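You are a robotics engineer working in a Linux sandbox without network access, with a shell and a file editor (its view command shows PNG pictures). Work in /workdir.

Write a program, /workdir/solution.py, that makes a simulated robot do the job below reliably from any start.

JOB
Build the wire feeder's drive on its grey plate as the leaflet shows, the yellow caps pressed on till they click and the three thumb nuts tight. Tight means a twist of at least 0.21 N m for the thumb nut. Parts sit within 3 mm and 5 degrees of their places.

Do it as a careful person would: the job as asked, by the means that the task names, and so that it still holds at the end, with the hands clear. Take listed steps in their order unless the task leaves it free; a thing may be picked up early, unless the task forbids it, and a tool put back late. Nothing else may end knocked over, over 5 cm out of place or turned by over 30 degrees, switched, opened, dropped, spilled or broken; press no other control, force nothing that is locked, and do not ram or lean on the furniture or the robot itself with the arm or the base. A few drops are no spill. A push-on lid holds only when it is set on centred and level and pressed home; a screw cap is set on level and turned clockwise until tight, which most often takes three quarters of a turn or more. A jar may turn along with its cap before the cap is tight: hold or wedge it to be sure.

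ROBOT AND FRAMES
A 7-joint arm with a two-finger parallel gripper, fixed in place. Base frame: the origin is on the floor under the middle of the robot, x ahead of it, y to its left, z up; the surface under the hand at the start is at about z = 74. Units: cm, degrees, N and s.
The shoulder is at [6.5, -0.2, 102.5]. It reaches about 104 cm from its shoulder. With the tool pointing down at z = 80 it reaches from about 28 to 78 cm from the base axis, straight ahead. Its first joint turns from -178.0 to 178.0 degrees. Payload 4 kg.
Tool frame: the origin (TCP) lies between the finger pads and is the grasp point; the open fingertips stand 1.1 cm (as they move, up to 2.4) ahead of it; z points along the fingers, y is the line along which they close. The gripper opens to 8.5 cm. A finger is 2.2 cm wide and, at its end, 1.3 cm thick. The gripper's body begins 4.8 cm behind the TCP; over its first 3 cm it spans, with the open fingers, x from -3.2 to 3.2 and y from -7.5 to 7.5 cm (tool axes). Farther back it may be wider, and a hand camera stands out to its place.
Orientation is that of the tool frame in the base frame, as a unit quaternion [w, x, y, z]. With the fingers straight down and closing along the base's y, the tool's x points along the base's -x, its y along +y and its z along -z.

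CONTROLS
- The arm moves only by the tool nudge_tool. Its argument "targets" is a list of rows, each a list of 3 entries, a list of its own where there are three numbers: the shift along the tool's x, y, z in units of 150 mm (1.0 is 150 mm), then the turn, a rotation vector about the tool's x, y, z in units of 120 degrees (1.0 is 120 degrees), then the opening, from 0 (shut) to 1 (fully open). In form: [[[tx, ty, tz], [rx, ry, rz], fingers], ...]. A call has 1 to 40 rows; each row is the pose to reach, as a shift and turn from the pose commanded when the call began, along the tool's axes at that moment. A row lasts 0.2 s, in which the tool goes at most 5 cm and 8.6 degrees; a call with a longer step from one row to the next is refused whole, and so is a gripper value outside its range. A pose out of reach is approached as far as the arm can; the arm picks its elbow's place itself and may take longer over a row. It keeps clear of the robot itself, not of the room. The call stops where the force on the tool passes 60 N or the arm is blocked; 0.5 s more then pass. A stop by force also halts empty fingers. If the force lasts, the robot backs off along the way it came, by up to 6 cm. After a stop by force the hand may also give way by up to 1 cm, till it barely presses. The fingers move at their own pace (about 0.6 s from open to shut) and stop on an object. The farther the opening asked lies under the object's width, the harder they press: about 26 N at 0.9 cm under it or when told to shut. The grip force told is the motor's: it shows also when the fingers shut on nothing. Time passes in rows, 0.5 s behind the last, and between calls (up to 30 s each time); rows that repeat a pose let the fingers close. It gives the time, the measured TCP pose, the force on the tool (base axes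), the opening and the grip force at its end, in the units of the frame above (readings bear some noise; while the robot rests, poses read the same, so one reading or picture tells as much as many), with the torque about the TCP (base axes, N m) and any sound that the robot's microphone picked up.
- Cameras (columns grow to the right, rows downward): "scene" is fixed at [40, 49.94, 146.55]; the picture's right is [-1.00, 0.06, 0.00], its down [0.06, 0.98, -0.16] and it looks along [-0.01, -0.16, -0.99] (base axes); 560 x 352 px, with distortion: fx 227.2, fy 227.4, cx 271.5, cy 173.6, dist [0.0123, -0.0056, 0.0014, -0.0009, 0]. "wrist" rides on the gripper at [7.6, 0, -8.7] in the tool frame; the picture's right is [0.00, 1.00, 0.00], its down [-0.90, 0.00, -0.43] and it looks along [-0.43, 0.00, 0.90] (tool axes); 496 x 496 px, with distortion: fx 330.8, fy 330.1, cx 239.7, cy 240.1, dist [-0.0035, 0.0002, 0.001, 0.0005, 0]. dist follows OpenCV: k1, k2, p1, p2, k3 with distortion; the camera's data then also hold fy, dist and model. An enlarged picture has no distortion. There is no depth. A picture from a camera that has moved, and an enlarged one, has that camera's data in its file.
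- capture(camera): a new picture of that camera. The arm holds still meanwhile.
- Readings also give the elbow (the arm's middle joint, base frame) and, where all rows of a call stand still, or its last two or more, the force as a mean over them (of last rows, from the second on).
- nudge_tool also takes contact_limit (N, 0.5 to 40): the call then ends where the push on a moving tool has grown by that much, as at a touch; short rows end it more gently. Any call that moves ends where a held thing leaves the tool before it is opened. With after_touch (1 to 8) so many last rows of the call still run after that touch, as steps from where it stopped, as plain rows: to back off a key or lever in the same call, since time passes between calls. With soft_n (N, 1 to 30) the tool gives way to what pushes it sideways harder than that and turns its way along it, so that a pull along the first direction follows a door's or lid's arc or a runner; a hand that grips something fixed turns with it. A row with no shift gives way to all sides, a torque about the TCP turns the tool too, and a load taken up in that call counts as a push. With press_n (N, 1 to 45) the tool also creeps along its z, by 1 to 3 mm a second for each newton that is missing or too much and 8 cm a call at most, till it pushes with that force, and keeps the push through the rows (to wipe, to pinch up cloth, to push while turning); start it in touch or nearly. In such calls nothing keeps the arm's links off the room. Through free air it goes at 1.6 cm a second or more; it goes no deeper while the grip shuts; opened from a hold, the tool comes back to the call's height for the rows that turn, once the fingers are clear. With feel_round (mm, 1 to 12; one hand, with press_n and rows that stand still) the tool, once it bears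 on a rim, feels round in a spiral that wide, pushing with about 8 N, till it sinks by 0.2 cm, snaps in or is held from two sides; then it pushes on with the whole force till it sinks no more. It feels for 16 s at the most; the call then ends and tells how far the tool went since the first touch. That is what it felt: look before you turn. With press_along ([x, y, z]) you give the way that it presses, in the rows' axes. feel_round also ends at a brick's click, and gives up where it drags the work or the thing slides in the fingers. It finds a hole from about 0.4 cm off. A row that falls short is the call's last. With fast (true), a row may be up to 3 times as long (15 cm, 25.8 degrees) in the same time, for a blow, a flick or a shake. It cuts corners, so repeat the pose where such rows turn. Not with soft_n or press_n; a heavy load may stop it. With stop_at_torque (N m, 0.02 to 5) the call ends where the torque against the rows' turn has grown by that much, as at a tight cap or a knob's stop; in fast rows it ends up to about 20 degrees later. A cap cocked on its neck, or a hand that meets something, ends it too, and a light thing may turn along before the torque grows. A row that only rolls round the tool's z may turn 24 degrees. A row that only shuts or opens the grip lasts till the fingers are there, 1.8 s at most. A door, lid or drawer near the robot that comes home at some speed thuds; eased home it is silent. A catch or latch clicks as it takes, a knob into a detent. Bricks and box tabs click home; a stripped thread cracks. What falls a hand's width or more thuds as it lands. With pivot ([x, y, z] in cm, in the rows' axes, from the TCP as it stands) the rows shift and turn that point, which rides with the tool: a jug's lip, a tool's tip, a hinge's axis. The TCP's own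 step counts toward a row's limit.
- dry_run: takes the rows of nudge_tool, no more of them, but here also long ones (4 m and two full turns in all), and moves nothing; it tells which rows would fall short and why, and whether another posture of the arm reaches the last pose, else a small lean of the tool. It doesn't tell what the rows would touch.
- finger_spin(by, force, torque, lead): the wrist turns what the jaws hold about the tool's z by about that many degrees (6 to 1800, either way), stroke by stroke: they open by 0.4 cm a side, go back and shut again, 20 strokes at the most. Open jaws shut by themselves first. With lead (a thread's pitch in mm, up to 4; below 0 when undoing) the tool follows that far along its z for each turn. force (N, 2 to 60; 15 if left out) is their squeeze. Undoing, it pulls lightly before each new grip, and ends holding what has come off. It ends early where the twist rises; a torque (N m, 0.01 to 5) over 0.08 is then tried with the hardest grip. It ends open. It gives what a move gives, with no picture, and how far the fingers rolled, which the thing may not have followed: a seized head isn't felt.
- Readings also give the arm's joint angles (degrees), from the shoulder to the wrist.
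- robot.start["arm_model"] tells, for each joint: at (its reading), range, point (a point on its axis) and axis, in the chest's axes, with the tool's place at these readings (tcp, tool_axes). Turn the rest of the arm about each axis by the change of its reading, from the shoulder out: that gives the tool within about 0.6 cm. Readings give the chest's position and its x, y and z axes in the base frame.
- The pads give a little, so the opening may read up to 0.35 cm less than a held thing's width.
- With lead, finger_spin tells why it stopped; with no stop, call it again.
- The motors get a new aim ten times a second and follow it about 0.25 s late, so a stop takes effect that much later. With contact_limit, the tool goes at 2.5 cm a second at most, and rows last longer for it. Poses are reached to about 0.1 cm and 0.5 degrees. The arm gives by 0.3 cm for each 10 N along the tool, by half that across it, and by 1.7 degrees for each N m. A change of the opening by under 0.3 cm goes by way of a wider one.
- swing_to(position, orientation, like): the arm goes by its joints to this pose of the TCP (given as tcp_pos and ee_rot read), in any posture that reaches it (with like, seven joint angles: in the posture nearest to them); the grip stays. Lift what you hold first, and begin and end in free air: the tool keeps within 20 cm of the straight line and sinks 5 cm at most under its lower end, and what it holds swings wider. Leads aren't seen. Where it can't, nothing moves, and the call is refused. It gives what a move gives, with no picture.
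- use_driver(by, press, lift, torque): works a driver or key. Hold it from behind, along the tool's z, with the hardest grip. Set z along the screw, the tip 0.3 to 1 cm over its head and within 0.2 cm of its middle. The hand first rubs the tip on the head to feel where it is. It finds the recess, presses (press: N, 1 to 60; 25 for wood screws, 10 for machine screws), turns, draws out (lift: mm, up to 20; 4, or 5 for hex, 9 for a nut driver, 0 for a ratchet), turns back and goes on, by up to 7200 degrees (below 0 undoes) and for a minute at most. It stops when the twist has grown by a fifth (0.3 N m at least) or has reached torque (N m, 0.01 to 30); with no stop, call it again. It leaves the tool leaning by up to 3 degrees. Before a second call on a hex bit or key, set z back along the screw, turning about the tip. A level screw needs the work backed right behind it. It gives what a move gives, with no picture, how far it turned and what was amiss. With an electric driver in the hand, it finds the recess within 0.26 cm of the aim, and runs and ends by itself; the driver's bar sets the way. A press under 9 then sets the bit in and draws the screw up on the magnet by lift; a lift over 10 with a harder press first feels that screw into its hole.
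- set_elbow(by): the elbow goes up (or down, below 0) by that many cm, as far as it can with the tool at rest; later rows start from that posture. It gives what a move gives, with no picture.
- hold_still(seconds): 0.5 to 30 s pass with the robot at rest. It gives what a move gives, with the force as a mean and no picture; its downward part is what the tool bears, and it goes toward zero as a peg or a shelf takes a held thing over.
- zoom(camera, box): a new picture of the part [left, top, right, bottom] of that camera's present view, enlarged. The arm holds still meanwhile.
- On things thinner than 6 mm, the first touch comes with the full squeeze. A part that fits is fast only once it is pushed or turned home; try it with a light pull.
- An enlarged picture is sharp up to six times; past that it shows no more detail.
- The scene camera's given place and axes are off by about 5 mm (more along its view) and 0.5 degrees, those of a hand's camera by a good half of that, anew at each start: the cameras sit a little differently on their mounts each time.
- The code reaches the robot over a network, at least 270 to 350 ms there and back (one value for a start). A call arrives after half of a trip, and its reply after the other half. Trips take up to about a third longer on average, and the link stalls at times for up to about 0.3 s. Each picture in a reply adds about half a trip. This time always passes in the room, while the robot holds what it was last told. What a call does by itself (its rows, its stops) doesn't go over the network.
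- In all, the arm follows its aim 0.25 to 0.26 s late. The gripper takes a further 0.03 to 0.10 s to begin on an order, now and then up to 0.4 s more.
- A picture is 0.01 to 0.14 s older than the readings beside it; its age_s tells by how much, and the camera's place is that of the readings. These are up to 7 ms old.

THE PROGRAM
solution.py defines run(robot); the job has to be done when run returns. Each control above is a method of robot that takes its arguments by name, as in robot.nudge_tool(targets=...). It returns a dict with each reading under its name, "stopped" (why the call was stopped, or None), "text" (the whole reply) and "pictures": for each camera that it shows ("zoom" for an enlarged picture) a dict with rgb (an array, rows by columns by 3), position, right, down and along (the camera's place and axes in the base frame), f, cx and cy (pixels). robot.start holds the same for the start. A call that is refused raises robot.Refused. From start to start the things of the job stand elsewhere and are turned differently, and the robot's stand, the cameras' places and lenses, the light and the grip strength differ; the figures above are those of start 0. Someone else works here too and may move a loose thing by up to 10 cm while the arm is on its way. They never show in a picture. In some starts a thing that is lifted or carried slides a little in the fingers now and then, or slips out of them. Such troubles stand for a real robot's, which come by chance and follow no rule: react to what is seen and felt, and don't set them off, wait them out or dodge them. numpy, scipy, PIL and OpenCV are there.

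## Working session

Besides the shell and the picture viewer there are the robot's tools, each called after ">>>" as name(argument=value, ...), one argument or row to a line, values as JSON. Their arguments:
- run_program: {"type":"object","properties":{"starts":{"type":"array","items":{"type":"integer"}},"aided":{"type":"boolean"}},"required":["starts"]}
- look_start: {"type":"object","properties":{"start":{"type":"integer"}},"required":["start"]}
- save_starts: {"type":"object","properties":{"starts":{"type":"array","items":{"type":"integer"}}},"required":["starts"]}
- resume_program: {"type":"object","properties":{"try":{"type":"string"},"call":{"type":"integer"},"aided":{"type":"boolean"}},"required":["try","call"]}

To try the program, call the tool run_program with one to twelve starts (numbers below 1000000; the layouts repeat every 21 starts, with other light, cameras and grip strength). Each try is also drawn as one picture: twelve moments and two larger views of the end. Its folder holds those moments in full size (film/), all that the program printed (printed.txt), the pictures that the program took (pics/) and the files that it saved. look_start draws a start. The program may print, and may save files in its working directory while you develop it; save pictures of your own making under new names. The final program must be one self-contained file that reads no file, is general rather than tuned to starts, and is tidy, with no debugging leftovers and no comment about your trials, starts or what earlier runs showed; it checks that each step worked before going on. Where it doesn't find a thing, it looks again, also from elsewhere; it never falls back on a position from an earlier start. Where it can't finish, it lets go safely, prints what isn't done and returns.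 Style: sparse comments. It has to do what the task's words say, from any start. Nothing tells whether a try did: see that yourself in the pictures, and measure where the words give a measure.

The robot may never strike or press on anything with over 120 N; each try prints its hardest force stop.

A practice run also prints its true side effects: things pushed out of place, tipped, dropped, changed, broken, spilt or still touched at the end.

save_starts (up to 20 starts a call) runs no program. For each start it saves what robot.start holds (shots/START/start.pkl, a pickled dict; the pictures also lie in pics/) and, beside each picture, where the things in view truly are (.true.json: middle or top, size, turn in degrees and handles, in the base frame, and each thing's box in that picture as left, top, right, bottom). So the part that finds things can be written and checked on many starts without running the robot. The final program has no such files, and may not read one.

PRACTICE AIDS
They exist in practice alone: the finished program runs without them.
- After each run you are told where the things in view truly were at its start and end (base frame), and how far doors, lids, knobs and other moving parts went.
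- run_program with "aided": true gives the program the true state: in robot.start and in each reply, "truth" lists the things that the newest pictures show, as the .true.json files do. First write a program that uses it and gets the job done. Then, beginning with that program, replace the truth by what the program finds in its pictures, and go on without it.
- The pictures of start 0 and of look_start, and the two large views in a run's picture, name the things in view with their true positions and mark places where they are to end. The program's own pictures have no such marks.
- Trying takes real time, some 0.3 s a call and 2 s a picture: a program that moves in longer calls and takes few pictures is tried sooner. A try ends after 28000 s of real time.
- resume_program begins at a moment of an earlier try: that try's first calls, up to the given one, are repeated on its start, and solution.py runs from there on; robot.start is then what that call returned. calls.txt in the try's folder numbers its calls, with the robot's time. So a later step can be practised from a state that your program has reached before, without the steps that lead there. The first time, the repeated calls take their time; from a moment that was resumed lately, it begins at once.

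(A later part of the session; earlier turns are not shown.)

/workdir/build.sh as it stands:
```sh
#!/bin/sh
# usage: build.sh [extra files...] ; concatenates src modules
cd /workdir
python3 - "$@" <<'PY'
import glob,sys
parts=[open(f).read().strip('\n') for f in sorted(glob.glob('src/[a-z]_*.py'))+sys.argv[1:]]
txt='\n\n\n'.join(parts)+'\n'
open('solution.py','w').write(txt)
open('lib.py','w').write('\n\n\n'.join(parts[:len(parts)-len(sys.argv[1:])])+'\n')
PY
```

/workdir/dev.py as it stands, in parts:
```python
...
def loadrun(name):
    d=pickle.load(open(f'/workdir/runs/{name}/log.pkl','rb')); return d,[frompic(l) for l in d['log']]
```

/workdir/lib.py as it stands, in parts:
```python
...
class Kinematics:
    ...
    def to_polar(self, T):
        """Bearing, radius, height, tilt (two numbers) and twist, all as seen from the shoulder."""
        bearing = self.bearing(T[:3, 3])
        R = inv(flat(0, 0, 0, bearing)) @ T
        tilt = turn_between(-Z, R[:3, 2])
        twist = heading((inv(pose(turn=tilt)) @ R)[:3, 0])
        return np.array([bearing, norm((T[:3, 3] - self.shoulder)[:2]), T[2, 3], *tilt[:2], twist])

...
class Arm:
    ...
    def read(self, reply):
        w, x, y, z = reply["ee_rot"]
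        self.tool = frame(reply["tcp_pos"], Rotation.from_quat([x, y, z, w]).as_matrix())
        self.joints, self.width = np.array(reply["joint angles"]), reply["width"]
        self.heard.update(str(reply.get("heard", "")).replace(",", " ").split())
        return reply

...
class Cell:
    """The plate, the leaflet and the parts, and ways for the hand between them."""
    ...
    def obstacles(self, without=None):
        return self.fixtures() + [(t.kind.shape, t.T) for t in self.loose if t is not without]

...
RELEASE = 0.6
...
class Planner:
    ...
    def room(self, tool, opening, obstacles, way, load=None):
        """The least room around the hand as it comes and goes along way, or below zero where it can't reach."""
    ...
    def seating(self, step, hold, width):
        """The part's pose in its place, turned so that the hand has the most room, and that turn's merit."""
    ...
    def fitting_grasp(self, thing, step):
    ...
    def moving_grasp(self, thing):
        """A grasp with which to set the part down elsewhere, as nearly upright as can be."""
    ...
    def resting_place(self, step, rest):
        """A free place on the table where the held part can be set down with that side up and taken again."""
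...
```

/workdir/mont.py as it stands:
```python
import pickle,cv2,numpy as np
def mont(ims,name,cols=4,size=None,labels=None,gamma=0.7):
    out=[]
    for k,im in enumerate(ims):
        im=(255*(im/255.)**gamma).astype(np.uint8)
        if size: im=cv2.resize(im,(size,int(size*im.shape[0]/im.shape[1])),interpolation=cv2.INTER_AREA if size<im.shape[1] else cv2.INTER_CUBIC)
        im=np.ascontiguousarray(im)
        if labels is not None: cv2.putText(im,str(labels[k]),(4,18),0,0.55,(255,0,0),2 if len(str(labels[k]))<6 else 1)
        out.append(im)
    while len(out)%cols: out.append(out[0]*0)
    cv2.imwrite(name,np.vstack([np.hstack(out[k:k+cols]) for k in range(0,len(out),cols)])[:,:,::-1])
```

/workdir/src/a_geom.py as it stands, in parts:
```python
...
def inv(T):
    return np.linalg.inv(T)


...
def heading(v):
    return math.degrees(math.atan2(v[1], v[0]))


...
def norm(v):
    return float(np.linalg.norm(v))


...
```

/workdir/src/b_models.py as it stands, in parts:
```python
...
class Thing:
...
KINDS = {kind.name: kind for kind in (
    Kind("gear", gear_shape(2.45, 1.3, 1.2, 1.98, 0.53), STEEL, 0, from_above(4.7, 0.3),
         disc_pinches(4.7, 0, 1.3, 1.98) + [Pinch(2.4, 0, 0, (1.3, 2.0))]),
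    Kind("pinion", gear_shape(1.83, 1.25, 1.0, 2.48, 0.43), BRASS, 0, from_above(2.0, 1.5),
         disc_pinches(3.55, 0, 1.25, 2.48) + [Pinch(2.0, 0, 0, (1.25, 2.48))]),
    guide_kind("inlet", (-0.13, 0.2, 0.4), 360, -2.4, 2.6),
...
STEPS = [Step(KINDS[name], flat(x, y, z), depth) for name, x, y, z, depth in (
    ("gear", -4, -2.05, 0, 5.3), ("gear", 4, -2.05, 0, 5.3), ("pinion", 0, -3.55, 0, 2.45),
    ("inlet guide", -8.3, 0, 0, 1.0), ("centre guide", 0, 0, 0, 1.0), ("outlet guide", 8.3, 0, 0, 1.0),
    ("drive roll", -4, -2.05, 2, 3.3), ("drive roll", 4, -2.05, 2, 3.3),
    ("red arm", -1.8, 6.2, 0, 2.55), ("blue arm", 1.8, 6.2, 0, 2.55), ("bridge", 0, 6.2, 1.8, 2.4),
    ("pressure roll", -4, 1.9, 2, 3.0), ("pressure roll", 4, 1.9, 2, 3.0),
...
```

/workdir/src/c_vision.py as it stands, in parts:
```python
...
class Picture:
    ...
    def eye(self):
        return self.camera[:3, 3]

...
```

```bash
cd /workdir && cat tmp/dbg.py tmp/exp.py dev.py tmp/t8.py tmp/t9.py; ls runs
```

```text
import pickle, time, os
np.set_printoptions(precision=3, suppress=True, linewidth=200)
LOG = []
DEBUG = open('debug.txt', 'w')
def note(*w): print(*w, file=DEBUG, flush=True)
class Spy:
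    def __init__(s, r): s.r = r; s.start = r.start; s.Refused = r.Refused; s.n = 0; s.truth = []; s.t = 0; s.seen = {}
    def __getattr__(s, n):
        def f(**k):
            r = getattr(s.r, n)(**k); s.n += 1; s.t = r.get('time', s.t)
            if r.get('truth'):
                s.truth = r['truth']
                for t in s.truth:
                    key = (t['name'], round(t['centre'][0] / 2), round(t['centre'][1] / 2))
                    s.seen.pop(key, None); s.seen[key] = dict(name=t['name'], centre=t['centre'], yaw=t.get('yaw'), tilt=t.get('tilt'), t=s.t)
            if n == 'dry_run':
                if 'short' in r['text']: note('   dry', r['text'])
            elif n != 'zoom':
                o = {a: (np.round(b, 2).tolist() if a != 'targets' else len(b)) for a, b in k.items()}
                note(f'   [{s.n} {s.t}] {n}', o, 'tcp', r['tcp_pos'], 'F', r['ft_force'], 'w', r['width'], 'q', np.round(r['joint angles']).astype(int).tolist(), 'STOP ' + str(r['stopped']).split('; the comm')[0] if r['stopped'] else '', {a: b for a, b in r.items() if a not in ('stopped', 'time', 'tcp_pos', 'ee_rot', 'ft_force', 'width', 'finger_force', 'joint angles', 'elbow', 'chest position', 'chest axes', 'pictures', 'text', 'truth', 'moment', "joints allow a turn about the tool's z of", 'mean force') and 'stopped in' not in a} or '')
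            return r
        return f
_look = Arm.look
def look(self, points=None):
    p = _look(self, points)
    LOG.append(dict(n=self.robot.n, png=cv2.imencode('.png', p.rgb)[1], K=p.K, camera=p.camera, tool=p.tool, opening=p.opening, aim=self.aim, truth=self.robot.truth))
    p.log = LOG[-1]
    return p
Arm.look = look

def dump(c, robot):
    pickle.dump(dict(log=LOG, plate=c.plate, leaflet=c.leaflet, wood=c.wood, first=getattr(c, 'first', None), loose=[(t.kind.name, t.T) for t in c.loose], start={k: v for k, v in robot.start.items() if k != 'pictures'}), open('log.pkl', 'wb'))

NAMES={'drive gear':'gear','brass pinion':'pinion','grooved drive roll':'drive roll','pivot bridge':'bridge','retaining cap':'cap','tension lever':'lever','thumb nut':'nut','pressure arm':'arm'}
def run(robot):
    robot = Spy(robot)
    f = Fitter(robot); c = f.cell
    sc = robot.start['pictures']['scene']
    try:
        c.set_up(Picture(sc, given_pose(sc)))
        note('plate', c.plate[:3, 3], turn_of(c.plate), f.arm.mount_error[:3, 3], turn_of(f.arm.mount_error))
        c.search(lambda: all(f.complete(k) for k in KINDS.values()))
        c.first = [(t.kind.name, t.T) for t in c.loose]
        note('survey', len(c.loose))
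        for step in STEPS:
            note('=== STEP', step.kind.name, robot.t)
            f.fit_part(step)
    finally:
        dump(c, robot)
import sys; sys.path.insert(0,'/workdir')
import pickle, time
from lib import *
from mont import mont
np.set_printoptions(precision=3,suppress=True,linewidth=200)
def draw(p,shape,T,im=None,col=(0,255,0),scale=1):
    if im is None: im=cv2.resize(p.rgb,None,fx=scale,fy=scale,interpolation=cv2.INTER_CUBIC)
    pts,_=shape.edges(apply(inv(T),p.eye))
    for u,v in p.project(apply(T,pts)):
        if -50<=u<2000 and -50<=v<2000: cv2.circle(im,(int(((u+.5)*scale-.5)*16),int(((v+.5)*scale-.5)*16)),12,col,-1,cv2.LINE_AA,4)
    return im
def topic(l):
    p=Picture(l['data'],l['camera'].copy(),l['tool'],l['width']); p.data,p.read=l['data'],l['read']; return p
def load9(s):
    d=pickle.load(open(f'/workdir/runs/009_start{s}/log.pkl','rb'))
    P0,E,bias=pickle.load(open('/workdir/tmp/cal.pkl','rb'))[s]
    pics=[]
    for l in d['log']:
        p=topic(l); c=given_pose(p.data); p.camera=frame(c[:3,3]-bias[:3],inv(pose(turn=bias[3:]))[:3,:3]@c[:3,:3]); p.tool=p.camera@inv(MOUNT); p.tag=l['tag']; p.truth=l['truth']; pics.append(p)
    P,E,m=fit_plate_and_mount([p for p in pics if p.tag!='part'],P0)
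    for p in pics: p.camera=p.tool@MOUNT@E
    return P,pics
NAMES={'drive gear':'gear','brass pinion':'pinion','inlet guide':'inlet guide','centre guide':'centre guide','outlet guide':'outlet guide','grooved drive roll':'drive roll','pivot bridge':'bridge','pressure roll':'pressure roll','retaining cap':'cap','tension lever':'lever','thumb nut':'nut','pressure arm':'arm'}
def outline(im,mask,col=(0,255,0)):
    im=np.ascontiguousarray(im); cv2.drawContours(im,cv2.findContours(mask.astype(np.uint8),cv2.RETR_LIST,cv2.CHAIN_APPROX_NONE)[0],-1,col,1); return im
def frompic(l):
    rgb=cv2.imdecode(l['png'],cv2.IMREAD_UNCHANGED); K=l['K']
    p=Picture(dict(rgb=rgb,f=K[0,0],cx=K[0,2],cy=K[1,2]),l['camera'],l['tool'],l['opening']); p.l=l; return p
def loadrun(name):
    d=pickle.load(open(f'/workdir/runs/{name}/log.pkl','rb')); return d,[frompic(l) for l in d['log']]
exec(open('/workdir/dev.py').read())
ims=[];lab=[]
for s in (2,3,6,8,12,15):
    P,pics=load9(s)
    S=[p for p in pics if p.tag=='survey']; p=S[3]
    g=np.array([(x,y,-7) for x in range(-50,51,2) for y in range(-12,20,2) if abs(x)>15])
    uv=p.project(apply(P,g)); uv=uv[p.inside(uv)].astype(int); uv=uv[~p.silhouette(hand_shape(8.5),p.tool)[uv[:,1],uv[:,0]]]
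    wood=np.median(p.tones[uv[:,1],uv[:,0],:2],0)
    L,sc=find_leaflet(p,P,wood); print(s,wood,(inv(P)@L)[:3,3],turn_of(inv(P)@L)[2],sc)
    for p in pics:
        if p.tag!='part': continue
        t=min(p.truth,key=lambda t:norm(p.project(np.array(t['centre']))-248)); k=NAMES[t['name']]
        t0=time.time()
        th=identify(p,np.array([t['centre'][0]+.3,t['centre'][1]-.3,P[2,3]-7]),wood,[(PLATE,P),(hand_shape(8.5),p.tool),(LEAFLET,L)])
        if th is None: print('  NONE',k,getattr(p,'notes',0)); ims.append(p.rgb); lab.append('NONE'); continue
        print('  ','' if k in th.kind.name else 'WRONG',k,(th.middle-t['centre'])[:2].round(2),round(wrap(heading(th.T[:3,0])-t['yaw'],th.kind.period or 1e-9),1),p.notes,round(time.time()-t0,2)) if s in (6,) or k not in th.kind.name or norm((th.middle-t['centre'])[:2])>.2 or abs(wrap(heading(th.T[:3,0])-t['yaw'],th.kind.period or 1e-9))>2 else 0
        if s in (3,12): ims.append(draw(p,th.kind.shape,th.T)); lab.append(th.kind.name)
mont(ims,'tmp/a.png',cols=8,size=245,labels=lab,gamma=0.8)
exec(open('/workdir/dev.py').read())
import types
for name in ('010_start7','010_start16','010_start1','010_start4'):
    d,pics=loadrun(name)
    arm=types.SimpleNamespace(kin=Kinematics(d['start']),aim=np.eye(4))
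    c=Cell(arm); c.plate,c.leaflet=d['plate'],d['leaflet']; c.loose=[Thing(KINDS[k],T) for k,T in d['loose']]
    if name=='010_start1': del c.loose[14]
    pl=Planner(c); print(name)
    for step in STEPS:
        t0=time.time()
        th=min((t for t in c.loose if t.kind is step.kind),key=lambda t:norm(t.middle-c.plate[:3,3]))
        g=pl.final_grasp(th,step) or pl.fetching_grasp(th)
        c.loose.remove(th)
        if g is None: print('  NO GRASP',step.kind.name,c.kin.to_polar(th.T)[:2]); continue
        s=''
        if not g.final:
            c.held=Thing(th.kind,inv(g.hold)); arm.aim=th.T@g.hold; s='FETCH %s'%c.kin.to_polar(arm.aim).round(0)
            th=Thing(th.kind,pl.resting_place(step,g.grip.width)); c.held=None; g=pl.final_grasp(th,step); s+=' -> %s'%(inv(c.plate)@th.T)[:2,3]
        place,merit=pl.seating(step,g.hold,g.grip.width)
        if name=='010_start7' or s or place is None: print('  ',step.kind.name,s,'seat',None if place is None else (round(heading((inv(c.plate)@place@g.hold)[:3,0])),round(pl.room(place@g.hold,g.grip.width+RELEASE,c.obstacles(),None,Z),2)),round(time.time()-t0,1))
        c.fitted.append(Thing(step.kind,c.plate@step.place))
002_start1
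003_start2
004_start2
005_start2
006_start2
007_start2
008_start2
009_start12
009_start15
009_start16
009_start2
009_start3
009_start6
009_start7
009_start8
010_start1
010_start16
010_start4
010_start7
011_start17
012_start2
012_start7
013_start2
014_start2
015_start2
016_start2
```

View /workdir/start0/pics/000_scene.png

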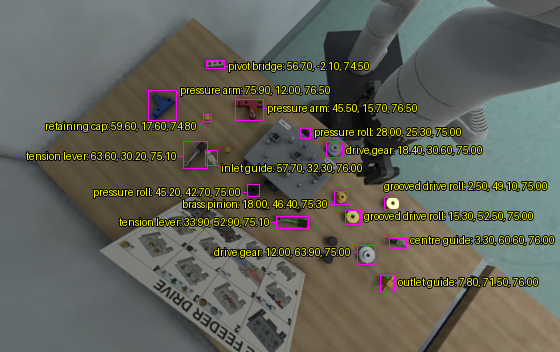

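```bash
cd /workdir && cat > tmp/t9.py <<'EOF'
exec(open('/workdir/dev.py').read())
import types
for name in sys.argv[1:] or ('010_start7','010_start16','010_start1','010_start4'):
    d,pics=loadrun(name)
    arm=types.SimpleNamespace(kin=Kinematics(d['start']),aim=np.eye(4),held=None,width=0)
    c=Cell(arm); c.plate,c.leaflet=d['plate'],d['leaflet']; c.loose=[Thing(KINDS[k],T) for k,T in d.get('first') or d['loose']]
    if name=='010_start1': del c.loose[14]
    pl=Planner(c); print(name)
    for step in STEPS:
        t0=time.time()
        th=min((t for t in c.loose if t.kind is step.kind),key=lambda t:norm(t.middle-c.plate[:3,3]))
        g=pl.fitting_grasp(th,step) or pl.moving_grasp(th)
        c.loose.remove(th)
        if g is None: print('  NO GRASP',step.kind.name,c.kin.to_polar(th.T)[:2],(inv(c.plate)@th.T)[:3,3]); continue
        s=''
        if g.rest is not None:
            arm.held=Thing(th.kind,inv(g.hold)); arm.width=g.width; arm.aim=th.T@g.hold; s='FETCH %s w%s %s'%(c.kin.to_polar(arm.aim).round(0),g.width,g.rest)
            th=Thing(th.kind,pl.resting_place(step,g.rest)); arm.held=None; g=pl.fitting_grasp(th,step); s+=' -> %s'%(inv(c.plate)@th.T)[:2,3]
            if g is None: print('  NO 2nd GRASP',step.kind.name,s); continue
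        place,merit=pl.seating(step,g.hold,g.width)
        if name=='010_start7' or s or place is None: print('  ',step.kind.name,s,'seat',None if place is None else (round(heading((inv(c.plate)@place@g.hold)[:3,0])),round(pl.room(place@g.hold,g.width+RELEASE,c.obstacles(),Z),2)),round(time.time()-t0,1))
        c.fitted.append(Thing(step.kind,c.plate@step.place))
EOF
time python3 tmp/t9.py
```

```text
010_start7
   gear  seat (170, np.float64(0.41)) 1.0
   gear FETCH [ 92.  80.  77.  -1. -20.  -2.] w4.7 [0. 0. 1.] -> [-20.  -3.] seat (155, np.float64(0.4)) 3.2
   pinion  seat (175, np.float64(0.32)) 1.9
   inlet guide  seat (180, np.float64(0.57)) 0.3
   centre guide FETCH [100.  72.  79.  -0. -10.  -1.] w1.56 [0. 0. 1.] -> [-26.  -6.] seat (180, np.float64(0.45)) 0.9
   outlet guide  seat (180, np.float64(0.57)) 0.1
   drive roll  seat (180, np.float64(0.3)) 0.7
   drive roll FETCH [ 76.  89.  77. -11. -38. -16.] w4.0 [0. 0. 1.] -> [-23.  -6.] seat (175, np.float64(0.38)) 3.4
   red arm  seat (0, np.float64(0.38)) 0.3
   blue arm FETCH [11. 73. 77.  9. -5. 62.] w2.2 [0. 0. 1.] -> [23.014  1.824] seat (0, np.float64(0.38)) 2.6
   bridge  seat (180, np.float64(0.3)) 0.3
   pressure roll  seat (90, np.float64(0.42)) 1.3
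   pressure roll  seat (90, np.float64(0.42)) 0.8
   cap  seat (105, np.float64(0.38)) 1.7
   cap  seat (100, np.float64(0.38)) 1.0
   lever  seat (90, np.float64(0.24)) 0.5
   lever  seat (70, np.float64(0.33)) 0.5
   nut  seat (105, np.float64(0.75)) 1.8
   nut FETCH [71. 71. 77.  0.  0.  4.] w2.9 [0. 0. 1.] -> [-20.  -3.] seat (95, np.float64(0.75)) 2.6
   nut  seat (100, np.float64(0.73)) 1.5
010_start16
   gear FETCH [ 69.  87.  76. -38. -46. -39.] w4.7 [0. 0. 1.] -> [-26.  -3.] seat (160, np.float64(0.41)) 3.9
   inlet guide FETCH [ 66.  56.  78. -20.   1.  87.] w5.0 [0. 0. 1.] -> [-23.055  -2.916] seat (180, np.float64(0.57)) 3.5
   drive roll FETCH [ 91.  75.  77.  -0. -10.  -1.] w4.0 [0. 0. 1.] -> [-29.  -6.] seat (180, np.float64(0.3)) 1.5
   bridge FETCH [ 36.  61.  76.  -0.   0. -68.] w6.0 [0. 0. 1.] -> [23.  3.] seat (180, np.float64(0.3)) 1.8
   cap FETCH [ 28.  74.  77.   0. -10.   2.] w1.9 [0. 0. 1.] -> [23.  3.] seat (90, np.float64(0.38)) 2.0
   lever FETCH [ 18.  77.  77.  26. -15.  60.] w2.2 [0. 0. 1.] -> [34.221  0.877] seat (110, np.float64(0.24)) 1.9
010_start1
   gear FETCH [ 77.  77.  77.  -0. -10.  -2.] w4.7 [0. 0. 1.] -> [-29.  -6.] seat (155, np.float64(0.4)) 2.0
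   inlet guide FETCH [ 70.  75.  79.   1. -10.   7.] w5.0 [0. 0. 1.] -> [-29.076  -6.065] seat (180, np.float64(0.57)) 0.6
   pressure roll FETCH [49. 37. 78.  0.  0. 11.] w3.55 [0. 0. 1.] -> [-20.   0.] seat (90, np.float64(0.42)) 22.9
   cap FETCH [ 26.  74.  77.   1. -10.   4.] w1.9 [0. 0. 1.] -> [23.  3.] seat (90, np.float64(0.38)) 2.4
010_start4
   gear FETCH [ 84.  77.  77.   1. -10.   6.] w4.7 [0. 0. 1.] -> [-26.   0.] seat (160, np.float64(0.41)) 2.0
   inlet guide FETCH [ 61.  39.  78. -50.  -7.  98.] w1.56 [0. 0. 1.] -> [-23.031  -0.095] seat (0, np.float64(0.57)) 3.9
   centre guide FETCH [ 72.  79.  79.  12. -16.  38.] w1.56 [0. 0. 1.] -> [-29.  -3.] seat (180, np.float64(0.45)) 0.7
   blue arm FETCH [45. 35. 79. -0. -0.  6.] w1.0 [0. 0. 1.] -> [-27.161   0.358] seat (0, np.float64(0.38)) 2.5
   cap FETCH [ 17.  80.  77.  -1. -20.  -2.] w1.9 [0. 0. 1.] -> [26. -0.] seat (90, np.float64(0.38)) 2.1
   nut FETCH [ 69.  75.  77.   1. -10.   6.] w2.9 [0. 0. 1.] -> [-23.   0.] seat (95, np.float64(0.73)) 3.4
real	1m54.905s
user	1m53.495s
sys	0m1.564s
```

```bash
cd /workdir && sed -i 's/(LEAFLET,L)\])/(LEAFLET,L)],FALLEN)/; s/,p.notes,/,/' tmp/t8.py && sed -i '2i FALLEN=set(KINDS.values()) if len(sys.argv)>1 else set()' tmp/t8.py && time python3 tmp/t8.py
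```

```text
2 [ 0.04  -0.193] [-7.321 24.741 -7.   ] 1.9999999999999973 0.7898401618003845
3 [ 0.062 -0.227] [ 5.113 23.588 -7.   ] 0.9999999999999942 0.770189642906189
6 [-0.    -0.181] [-9.57  24.646 -7.   ] 4.999999999999998 0.794103741645813
    gear [ 0.03 -0.06] -0.0 1.0
    gear [-0.01  0.  ] 0.0 0.99
    drive roll [-0.03 -0.05] 0.0 0.6
    inlet guide [-0.04 -0.03] 0.1 1.13
    centre guide [-0.04 -0.01] 0.3 0.41
    outlet guide [ 0.06 -0.08] -0.4 0.62
    pinion [-0.04 -0.04] -0.0 0.49
    arm [-0.06 -0.02] 0.1 0.88
    drive roll [ 0.   -0.07] -0.0 0.59
    bridge [ 0.03 -0.05] 0.1 0.99
    cap [ 0.04 -0.01] -0.0 0.51
    lever [-0.07 -0.08] 0.4 1.24
    arm [-0.02 -0.03] -0.2 1.46
    pressure roll [-0.1  -0.02] 0.0 1.25
    lever [-0.1 -0. ] -0.4 1.3
    pressure roll [ 0.   -0.04] 0.0 1.43
8 [ 0.063 -0.197] [ 1.378 22.975 -7.   ] -0.9999999999999998 0.748956561088562
12 [ 0.051 -0.201] [-1.519 24.11  -7.   ] -4.999999999999994 0.77242112159729
15 [ 0.054 -0.209] [ 5.113 23.588 -7.   ] 0.9999999999999998 0.7490102052688599
real	1m44.333s
user	1m42.398s
sys	0m2.176s
```

```bash
cd /workdir && ./build.sh tmp/dbg.py tmp/exp.py
```

```text
(no output)
```

>>> run_program(
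  starts=[7,16,4],
  aided=true,
)

```text
start 7: the program ran to its end; ended at 1379 s after 662 calls; force stops 0; side effects: none; picture: runs/017_start7/film.png
truly, at the start (base frame, cm): brass pinion middle [41.2, 52.6, 75.3], turned -155.0 degrees; drive gear middle [3.8, 80.0, 75.0], turned -5.0 degrees; grooved drive roll middle [27.7, 87.6, 75.0], turned -170.0 degrees; drive gear middle [0.6, 58.8, 75.0], turned 167.0 degrees; grooved drive roll middle [8.1, 47.9, 75.0], turned 31.0 degrees; inlet guide middle [29.8, 24.1, 76.0], turned -167.0 degrees; centre guide middle [-6.5, 71.0, 76.0], turned -81.0 degrees; outlet guide middle [15.8, 67.5, 76.0], turned -68.0 degrees; pressure arm middle [44.4, 20.7, 76.5], turned -34.0 degrees; pressure roll middle [23.5, 34.5, 75.0], turned -161.0 degrees; tension lever middle [59.3, 34.4, 75.1], turned -54.0 degrees; pressure arm middle [79.1, 14.5, 76.5], turned -17.0 degrees; pressure roll middle [56.4, 21.0, 75.0], turned -180.0 degrees; tension lever middle [60.4, 9.9, 75.1], turned -129.0 degrees; pivot bridge middle [51.6, 38.2, 74.5], turned 176.0 degrees; retaining cap middle [55.6, 42.3, 74.8], turned -175.0 degrees
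truly, at the end (base frame, cm): brass pinion middle [29.1, 38.3, 82.3], turned -69.0 degrees; drive gear middle [33.0, 36.5, 82.0], turned 59.0 degrees; grooved drive roll middle [33.0, 36.5, 84.0], turned 35.0 degrees; drive gear middle [27.3, 42.2, 82.0], turned -169.0 degrees; grooved drive roll middle [27.3, 42.2, 84.0], turned -103.0 degrees; inlet guide middle [25.8, 46.6, 83.0], turned -45.0 degrees; centre guide middle [31.6, 40.7, 83.0], turned -45.0 degrees; outlet guide middle [37.6, 34.9, 83.0], turned -45.0 degrees; pressure arm middle [30.7, 47.3, 83.5], turned -45.0 degrees; pressure roll middle [30.2, 44.9, 84.0], turned 34.0 degrees; tension lever middle [30.1, 51.8, 82.1], turned -44.0 degrees; pressure arm middle [38.2, 39.8, 83.5], turned -45.0 degrees; pressure roll middle [35.8, 39.3, 84.0], turned -165.0 degrees; tension lever middle [42.6, 39.3, 82.1], turned -45.0 degrees; pivot bridge middle [36.0, 45.1, 83.3], turned -45.0 degrees; retaining cap middle [30.2, 44.9, 85.8], turned -160.0 degrees

start 16: the program crashed; ended at 9 s after 18 calls; force stops 0; side effects: none; picture: runs/017_start16/film.png
truly, at the start (base frame, cm): brass pinion middle [22.8, 33.0, 75.3], turned -144.0 degrees; drive gear middle [37.8, 81.9, 75.0], turned -141.0 degrees; grooved drive roll middle [4.6, 75.2, 75.0], turned -46.0 degrees; drive gear middle [10.3, 59.9, 75.0], turned -164.0 degrees; grooved drive roll middle [19.4, 64.1, 75.0], turned 166.0 degrees; inlet guide middle [30.2, 51.0, 76.0], turned -118.0 degrees; centre guide middle [-3.7, 61.4, 76.0], turned -6.0 degrees; outlet guide middle [20.6, 47.7, 76.0], turned -123.0 degrees; pressure arm middle [50.4, 22.7, 76.5], turned 122.0 degrees; pressure roll middle [63.7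, 4.3, 75.0], turned 125.0 degrees; tension lever middle [80.6, 26.8, 75.1], turned 168.0 degrees; pressure arm middle [49.0, 9.2, 76.5], turned -54.0 degrees; pressure roll middle [67.7, 17.5, 75.0], turned -9.0 degrees; tension lever middle [61.8, 30.0, 75.1], turned 98.0 degrees; pivot bridge middle [55.9, 35.5, 74.5], turned -122.0 degrees; retaining cap middle [71.5, 34.2, 74.8], turned 164.0 degrees
truly, at the end (base frame, cm): brass pinion middle [22.8, 33.0, 75.3], turned -144.0 degrees; drive gear middle [37.8, 81.9, 75.0], turned -141.0 degrees; grooved drive roll middle [4.6, 75.2, 75.0], turned -46.0 degrees; drive gear middle [10.3, 59.9, 75.0], turned -164.0 degrees; grooved drive roll middle [19.4, 64.1, 75.0], turned 166.0 degrees; inlet guide middle [30.2, 51.0, 76.0], turned -118.0 degrees; centre guide middle [-3.7, 61.4, 76.0], turned -6.0 degrees; outlet guide middle [20.6, 47.7, 76.0], turned -123.0 degrees; pressure arm middle [50.4, 22.7, 76.5], turned 122.0 degrees; pressure roll middle [63.7, 4.3, 75.0], turned 125.0 degrees; tension lever middle [80.6, 26.8, 75.1], turned 168.0 degrees; pressure arm middle [49.0, 9.2, 76.5], turned -54.0 degrees; pressure roll middle [67.7, 17.5, 75.0], turned -9.0 degrees; tension lever middle [61.8, 30.0, 75.1], turned 98.0 degrees; pivot bridge middle [55.9, 35.5, 74.5], turned -122.0 degrees; retaining cap middle [71.5, 34.2, 74.8], turned 164.0 degrees
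Traceback (most recent call last):
  File "solution.py", line 1539, in run
    c.set_up(Picture(sc, given_pose(sc)))
    ~~~~~~~~^^^^^^^^^^^^^^^^^^^^^^^^^^^^^
  File "solution.py", line 1041, in set_up
    overview = self.locate_plate(scene)
  File "solution.py", line 1031, in locate_plate
    self.travel(T)
    ~~~~~~~~~~~^^^
  File "solution.py", line 1009, in travel
    self.arm.move(*self.route(goal))
                   ~~~~~~~~~~^^^^^^
  File "solution.py", line 1006, in route
    raise Setback("no clear way for the hand")
<run_path>.Setback: no clear way for the hand

start 4: the program ran to its end; ended at 1661 s after 1236 calls; force stops 0; side effects: none; picture: runs/017_start4/film.png
truly, at the start (base frame, cm): brass pinion middle [28.7, 55.0, 75.3], turned -11.0 degrees; drive gear middle [14.5, 76.6, 75.0], turned 129.0 degrees; grooved drive roll middle [34.5, 59.1, 75.0], turned -68.0 degrees; drive gear middle [26.8, 66.7, 75.0], turned 176.0 degrees; grooved drive roll middle [10.6, 56.7, 75.0], turned -27.0 degrees; inlet guide middle [27.0, 33.4, 76.0], turned -21.0 degrees; centre guide middle [29.5, 76.7, 76.0], turned -69.0 degrees; outlet guide middle [3.3, 68.8, 76.0], turned -17.0 degrees; pressure arm middle [53.7, 8.9, 76.5], turned 57.0 degrees; pressure roll middle [49.8, 17.5, 75.0], turned 14.0 degrees; tension lever middle [64.4, 31.9, 75.1], turned 36.0 degrees; pressure arm middle [32.5, 25.1, 76.5], turned -39.0 degrees; pressure roll middle [62.5, 4.6, 75.0], turned 33.0 degrees; tension lever middle [66.5, -5.1, 75.1], turned 122.0 degrees; pivot bridge middle [66.5, 18.2, 74.5], turned 128.0 degrees; retaining cap middle [82.1, 23.6, 74.8], turned -4.0 degrees
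truly, at the end (base frame, cm): brass pinion middle [36.1, 31.2, 82.3], turned -136.0 degrees; drive gear middle [40.1, 29.5, 82.0], turned 155.0 degrees; grooved drive roll middle [34.4, 35.1, 84.0], turned -144.0 degrees; drive gear middle [34.4, 35.1, 82.0], turned -135.0 degrees; grooved drive roll middle [40.1, 29.5, 84.0], turned -12.0 degrees; inlet guide middle [27.0, 33.4, 76.0], turned -21.0 degrees; centre guide middle [38.6, 33.7, 83.0], turned 135.0 degrees; outlet guide middle [3.3, 68.8, 76.0], turned -17.0 degrees; pressure arm middle [37.7, 40.3, 83.5], turned -45.0 degrees; pressure roll middle [37.2, 37.9, 84.0], turned 69.0 degrees; tension lever middle [37.2, 44.7, 82.1], turned -45.0 degrees; pressure arm middle [45.3, 32.7, 83.5], turned -46.0 degrees; pressure roll middle [42.8, 32.2, 84.0], turned 81.0 degrees; tension lever middle [66.5, -5.1, 75.1], turned 122.0 degrees; pivot bridge middle [43.1, 38.1, 83.3], turned -45.0 degrees; retaining cap middle [42.8, 32.2, 85.8], turned 73.0 degrees
```

```bash
cd /workdir; cat runs/017_start16/debug.txt | cut -c1-400 | head -20; echo; grep -v '^   ' runs/017_start7/debug.txt | cut -c1-260 | tail -120
```

```text
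   dry would fall short: row 29, 30, 31, 32, 33, 34, 35, 36, 37 (row 29: joint 6, 7 at its end (1 is at the shoulder); short by 0.7 cm and 173.0 degrees; another posture of the arm reaches the last pose)
   dry would fall short: row 29, 30, 31, 32, 33, 34, 35, 36, 37 (row 29: joint 6, 7 at its end (1 is at the shoulder); short by 0.7 cm and 166.0 degrees; another posture of the arm reaches the last pose)
   dry would fall short: row 29, 30, 31, 32, 33, 34, 35, 36, 37 (row 29: joint 6, 7 at its end (1 is at the shoulder); short by 0.8 cm and 159.0 degrees; another posture of the arm reaches the last pose)
   dry would fall short: row 29, 30, 31, 32, 33, 34, 35, 36, 37 (row 29: joint 6, 7 at its end (1 is at the shoulder); short by 0.7 cm and 173.0 degrees; another posture of the arm reaches the last pose)
   dry would fall short: row 29, 30, 31, 32, 33, 34, 35, 36, 37 (row 29: joint 6, 7 at its end (1 is at the shoulder); short by 0.7 cm and 166.0 degrees; another posture of the arm reaches the last pose)
   dry would fall short: row 29, 30, 31, 32, 33, 34, 35, 36, 37 (row 29: joint 6, 7 at its end (1 is at the shoulder); short by 0.8 cm and 159.0 degrees; another posture of the arm reaches the last pose)
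   dry would fall short: row 29, 30, 31, 32, 33, 34, 35, 36, 37 (row 29: joint 6, 7 at its end (1 is at the shoulder); short by 0.7 cm and 180.0 degrees; another posture of the arm reaches the last pose)
   dry would fall short: row 29, 30, 31, 32, 33, 34, 35, 36, 37 (row 29: joint 6, 7 at its end (1 is at the shoulder); short by 0.8 cm and 172.0 degrees; another posture of the arm reaches the last pose)
   dry would fall short: row 29, 30, 31, 32, 33, 34, 35, 36, 37 (row 29: joint 6, 7 at its end (1 is at the shoulder); short by 0.9 cm and 166.0 degrees; another posture of the arm reaches the last pose)
   dry would fall short: row 29 (row 29: joint 6, 7 at its end (1 is at the shoulder); short by 0.8 cm and 193.0 degrees; another posture of the arm reaches the last pose)
   dry would fall short: row 29, 30, 31, 32, 33, 34, 35, 36, 37 (row 29: joint 6, 7 at its end (1 is at the shoulder); short by 0.8 cm and 186.0 degrees; another posture of the arm reaches the last pose)
   dry would fall short: row 29 (row 29: the arm would meet the robot's body; short by 1.0 cm and 205.0 degrees; another posture of the arm reaches the last pose)
   dry would fall short: row 1, 2, 3, 29 (row 1: joint 6 at its end (1 is at the shoulder); short by 1.5 cm and 0.0 degrees; another posture of the arm reaches the last pose)
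   dry would fall short: row 1, 2, 29 (row 1: joint 6 at its end (1 is at the shoulder); short by 1.5 cm and 0.0 degrees; another posture of the arm reaches the last pose)
   dry would fall short: row 1, 29 (row 1: joint 6 at its end (1 is at the shoulder); short by 1.5 cm and 0.0 degrees; another posture of the arm reaches the last pose)
   dry would fall short: row 1, 2, 3, 4, 5, 6, 7, 8, 9, 10, 11, 12, 13, 14, 15, 16, 17, 18, 29 (row 1: joint 6 at its end (1 is at the shoulder); short by 7.1 cm and 0.0 degrees; another posture of the arm reaches the last pose)
   dry would fall short: row 1, 2, 3, 4, 5, 6, 7, 8, 9, 10, 11, 12, 13, 14, 15, 29 (row 1: joint 6 at its end (1 is at the shoulder); short by 7.1 cm and 0.0 degrees; another posture of the arm reaches the last pose)
   dry would fall short: row 1, 2, 3, 4, 5, 6, 7, 8, 9, 10, 11, 12, 13, 14, 29 (row 1: joint 6 at its end (1 is at the shoulder); short by 7.1 cm and 0.0 degrees; another posture of the arm reaches the last pose)

width 1.99 2.0
first [ 0.001 -0.042  0.021] 0.8 free [-0.03  -0.007  0.067] [ 0.206 -0.417 -0.028] 0.83
off [-0.045 -0.122  3.953] [ 0.062  0.205 -0.034]
off [-0.061 -0.027  2.912] [-0.242  0.087 -0.048]
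short [ 0.053 -0.051 -0.088]
placed [ 0.045  0.004 -0.017] [ 0.186 -0.28  -0.052] 0.92
=== STEP blue arm 495.0
grasp blue arm [76.332 17.619 74.07 ] 0 [0. 0. 1.] 2.2 3.8000000000000003 [11.389 73.08  77.475  8.788 -4.772 61.486]
close look [ 0.013  0.087 -0.   ] [-0.002  0.001  0.04 ] 0.94
width 2.21 2.2
first [-0.021 -0.008  0.036] 0.87 free [-0.045  0.012  0.073] [-0.425 -0.261 -0.246] 0.88
grasp blue arm [49.121 25.811 74.072] 0 None 2.0 3.6 [34.577 53.711 76.856  0.     0.    42.025]
close look [ 0.021  0.068 -0.   ] [0.    0.    0.192] 0.93
width 2.02 2.0
first [-0.002  0.021  0.022] 0.89 free [-0.051  0.019  0.045] [-0.472 -0.295 -0.011] 0.91
off [0.002 0.047 3.967] [-0.256  0.403 -0.   ]
off [0.008 0.079 2.951] [ 0.173 -0.054 -0.05 ]
short [ 0.017  0.012 -0.048]
placed [ 0.038  0.082 -0.056] [-0.095 -0.722 -0.463] 0.89
=== STEP bridge 570.2
grasp bridge [51.602 38.08  74.07 ] 0 None 2.0 3.6 [ 39.871  59.404  76.754   0.001  -0.    -44.331]
close look [0.01  0.076 0.   ] [-0.    -0.    -0.105] 0.95
width 1.97 2.0
first [-0.004 -0.002 -0.009] 0.85 free [ 0.018 -0.002 -0.023] [ 0.075  0.164 -0.004] 0.85
off [-0.038 -0.012  3.909] [ 0.17  -0.33   0.068]
off [-0.009  0.002  2.82 ] [-0.085  0.139  0.088]
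short [ 0.001 -0.036  0.047]
placed [ 0.007 -0.015  0.078] [-0.138  0.261  0.054] 1.0
=== STEP pressure roll 604.6
grasp pressure roll [23.436 34.432 74.07 ] 0 None 3.55 5.15 [ 63.484  38.257  77.293  -0.      0.    146.516]
close look [ 0.009 -0.004 -0.   ] [ 0.  0. -0.] 0.87
width 3.52 3.55
first [ 0.014 -0.017  0.029] 0.57 free [-0.098  0.011  0.108] [ 0.043 -0.058 -0.   ] 0.69
off [0.097 0.006 4.404] [-0.073  0.103 -0.055]
off [0.01  0.023 3.282] [ 0.053 -0.021 -0.043]
short [-0.025  0.09  -0.082]
placed [ 0.025 -0.062 -0.158] [ 0.302 -0.104 -0.001] 0.69
=== STEP pressure roll 642.4
grasp pressure roll [56.415 20.942 74.07 ] 0 None 3.55 5.15 [22.616 54.98  77.293  0.    -0.     7.384]
close look [ 0.062  0.077 -0.   ] [-0.  0. -0.] 0.92
width 3.59 3.55
first [ 0.032 -0.008  0.021] 0.55 free [-0.126  0.006  0.12 ] [ 0.056 -1.055  0.   ] 0.68
off [0.044 0.022 4.266] [ 0.078 -0.265 -0.279]
off [0.038 0.025 3.327] [-0.005 -0.149 -0.282]
short [-0.008  0.017 -0.079]
placed [-0.032  0.001 -0.153] [-0.119  0.207  0.   ] 0.71
=== STEP cap 675.2
grasp cap [55.545 42.224 74.07 ] 0 None 1.9 3.5 [40.445 65.09  76.858  0.     0.001  4.555]
close look [ 0.028  0.107 -0.   ] [ 0. -0.  0.] 0.96
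width 1.89 1.9
first [ 0.023  0.004 -0.009] 0.82 free [ 0.015 -0.002 -0.019] [0.053 0.172 0.   ] 0.83
off [-0.042  0.002  2.476] [ 0.173 -0.156 -0.047]
off [-0.018 -0.02   1.377] [ 0.225 -0.227 -0.031]
short [ 0.001 -0.034  0.079]
placed [-0.007  0.004  0.172] [ 0.195 -0.333  0.   ] 0.95
=== STEP cap 706.4
grasp cap [66.556 25.802 74.07 ] 0 None 1.9 3.5 [23.082 65.815 76.858  0.     0.     6.918]
close look [ 0.015  0.119 -0.   ] [ 0. -0. -0.] 0.93
width 1.84 1.9
first [ 0.029 -0.001 -0.009] 0.86 free [ 0.011 -0.003 -0.014] [ 0.173  0.123 -0.   ] 0.86
off [ 0.04  -0.035  2.489] [-0.004  0.229 -0.202]
off [-0.029  0.024  1.406] [ 0.064  0.19  -0.193]
short [ 0.011 -0.001  0.08 ]
placed [ 0.052 -0.028  0.147] [ 0.087 -0.418 -0.   ] 0.94
=== STEP lever 738.1
grasp lever [56.06  31.983 74.09 ] 0 None 1.8 3.4000000000000004 [32.581 59.397 77.831  0.    -0.001  3.296]
close look [ 0.046  0.137 -0.   ] [-0.   -0.    0.13] 0.86
width 1.81 1.8
first [-0.017  0.003  0.02 ] 0.8 free [0.006 0.003 0.07 ] [-0.264  0.358  0.02 ] 0.84
off [-0.013  0.091  3.938] [ 0.122  0.258 -0.225]
off [-0.005  0.111  2.794] [ 0.266  0.238 -0.253]
short [0.039 0.021 0.955]
FELT [ 0.009  0.021 -0.035]
placed [ 0.037  0.001 -0.044] [ 0.615 -0.563  1.35 ] 0.88
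=== STEP lever 777.2
grasp lever [57.264 12.318 74.09 ] 0 None 1.8 3.4000000000000004 [ 13.515  52.714  77.831  -0.     -0.    -72.508]
close look [ 0.07  -0.002 -0.   ] [-0.     0.     0.041] 0.91
width 1.78 1.8
first [-0.014  0.008  0.015] 0.85 free [ 0.001 -0.016  0.054] [0.15  0.376 0.116] 0.86
off [ 0.03  -0.066  3.856] [-0.167  0.148 -0.397]
off [0.061 0.022 2.82 ] [ 0.11  -0.227  0.091]
short [ 0.03   0.005 -0.039]
placed [-0.024  0.011 -0.054] [ 0.389  0.429 -0.037] 0.85
=== STEP nut 812.8
grasp nut [47.82 47.99 74.07] 0 None 2.9 4.5 [48.938 63.649 77.153  0.    -0.    -3.938]
close look [ 0.037  0.059 -0.   ] [-0. -0. -0.] 0.89
width 2.89 2.9
first [-0.02  -0.001  0.015] 0.86 free [-0.023  0.004  0.022] [-0.106 -0.163 -0.   ] 0.86
off [0.065 0.06  2.732] [-0.052  0.227 -0.046]
off [-0.05   0.002  1.671] [-0.256 -0.183 -0.053]
short [ 0.005 -0.027  0.725]
sweep -40 50 0.7248103483405401
twists 2250 0.09981034834053978 [0.0, 0.14, 0.16, 0.25, 0.3, 0.33]
placed [ 0.012 -0.084 -0.154] [-0.062 -0.01  -0.   ] 0.78
=== STEP nut 1000.2
grasp nut [29.592 67.259 74.07 ] 0 [0. 0. 1.] 2.9 4.5 [70.642 70.676 77.003  0.     0.     4.358]
close look [-0.017  0.111 -0.   ] [0. 0. 0.] 0.83
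width 2.88 2.9
first [-0.031 -0.002  0.014] 0.8 free [-0.035  0.007  0.032] [-0.217 -0.28  -0.   ] 0.8
grasp nut [15.352 52.854 74.07 ] 0 None 2.9 4.5 [79.977 53.674 77.152  0.    -0.    -0.   ]
close look [-0.065  0.128 -0.   ] [ 0. -0.  0.] 0.91
width 2.88 2.9
first [-0.054  0.002  0.006] 0.83 free [-0.016 -0.006  0.014] [ 0.19  -0.153 -0.   ] 0.83
off [ 0.112 -0.041  2.852] [-0.075  0.236  0.146]
off [-0.02  -0.023  1.698] [-0.134  0.279  0.172]
short [ 0.015 -0.02   0.724]
sweep -50 50 0.7244041565538453
twists 2300 0.08551526766495612 [0.0, 0.22, 0.24, 0.3, 0.3, 0.33]
placed [ 0.056 -0.081 -0.161] [-0.24   0.199  0.001] 0.77
=== STEP nut 1202.7
grasp nut [12.957 61.534 74.07 ] 0 None 2.9 4.5 [83.558 61.926 77.153 -0.    -0.     6.442]
close look [ 0.    0.09 -0.  ] [ 0. -0.  0.] 0.87
width 2.91 2.9
first [-0.013 -0.001  0.02 ] 0.88 free [-0.029  0.003  0.027] [-0.067 -0.221 -0.   ] 0.9
off [-0.018 -0.003  2.865] [-0.138 -0.177  0.349]
off [-0.021  0.051  1.8  ] [0.213 0.065 0.351]
short [ 0.022 -0.002  0.797]
sweep -50 50 0.7966678099374462
twists 2300 0.15777892104855706 [0.0, 0.11, 0.12, 0.32, 0.39]
placed [-0.001 -0.009 -0.018] [0.035 0.393 0.001] 0.62
```

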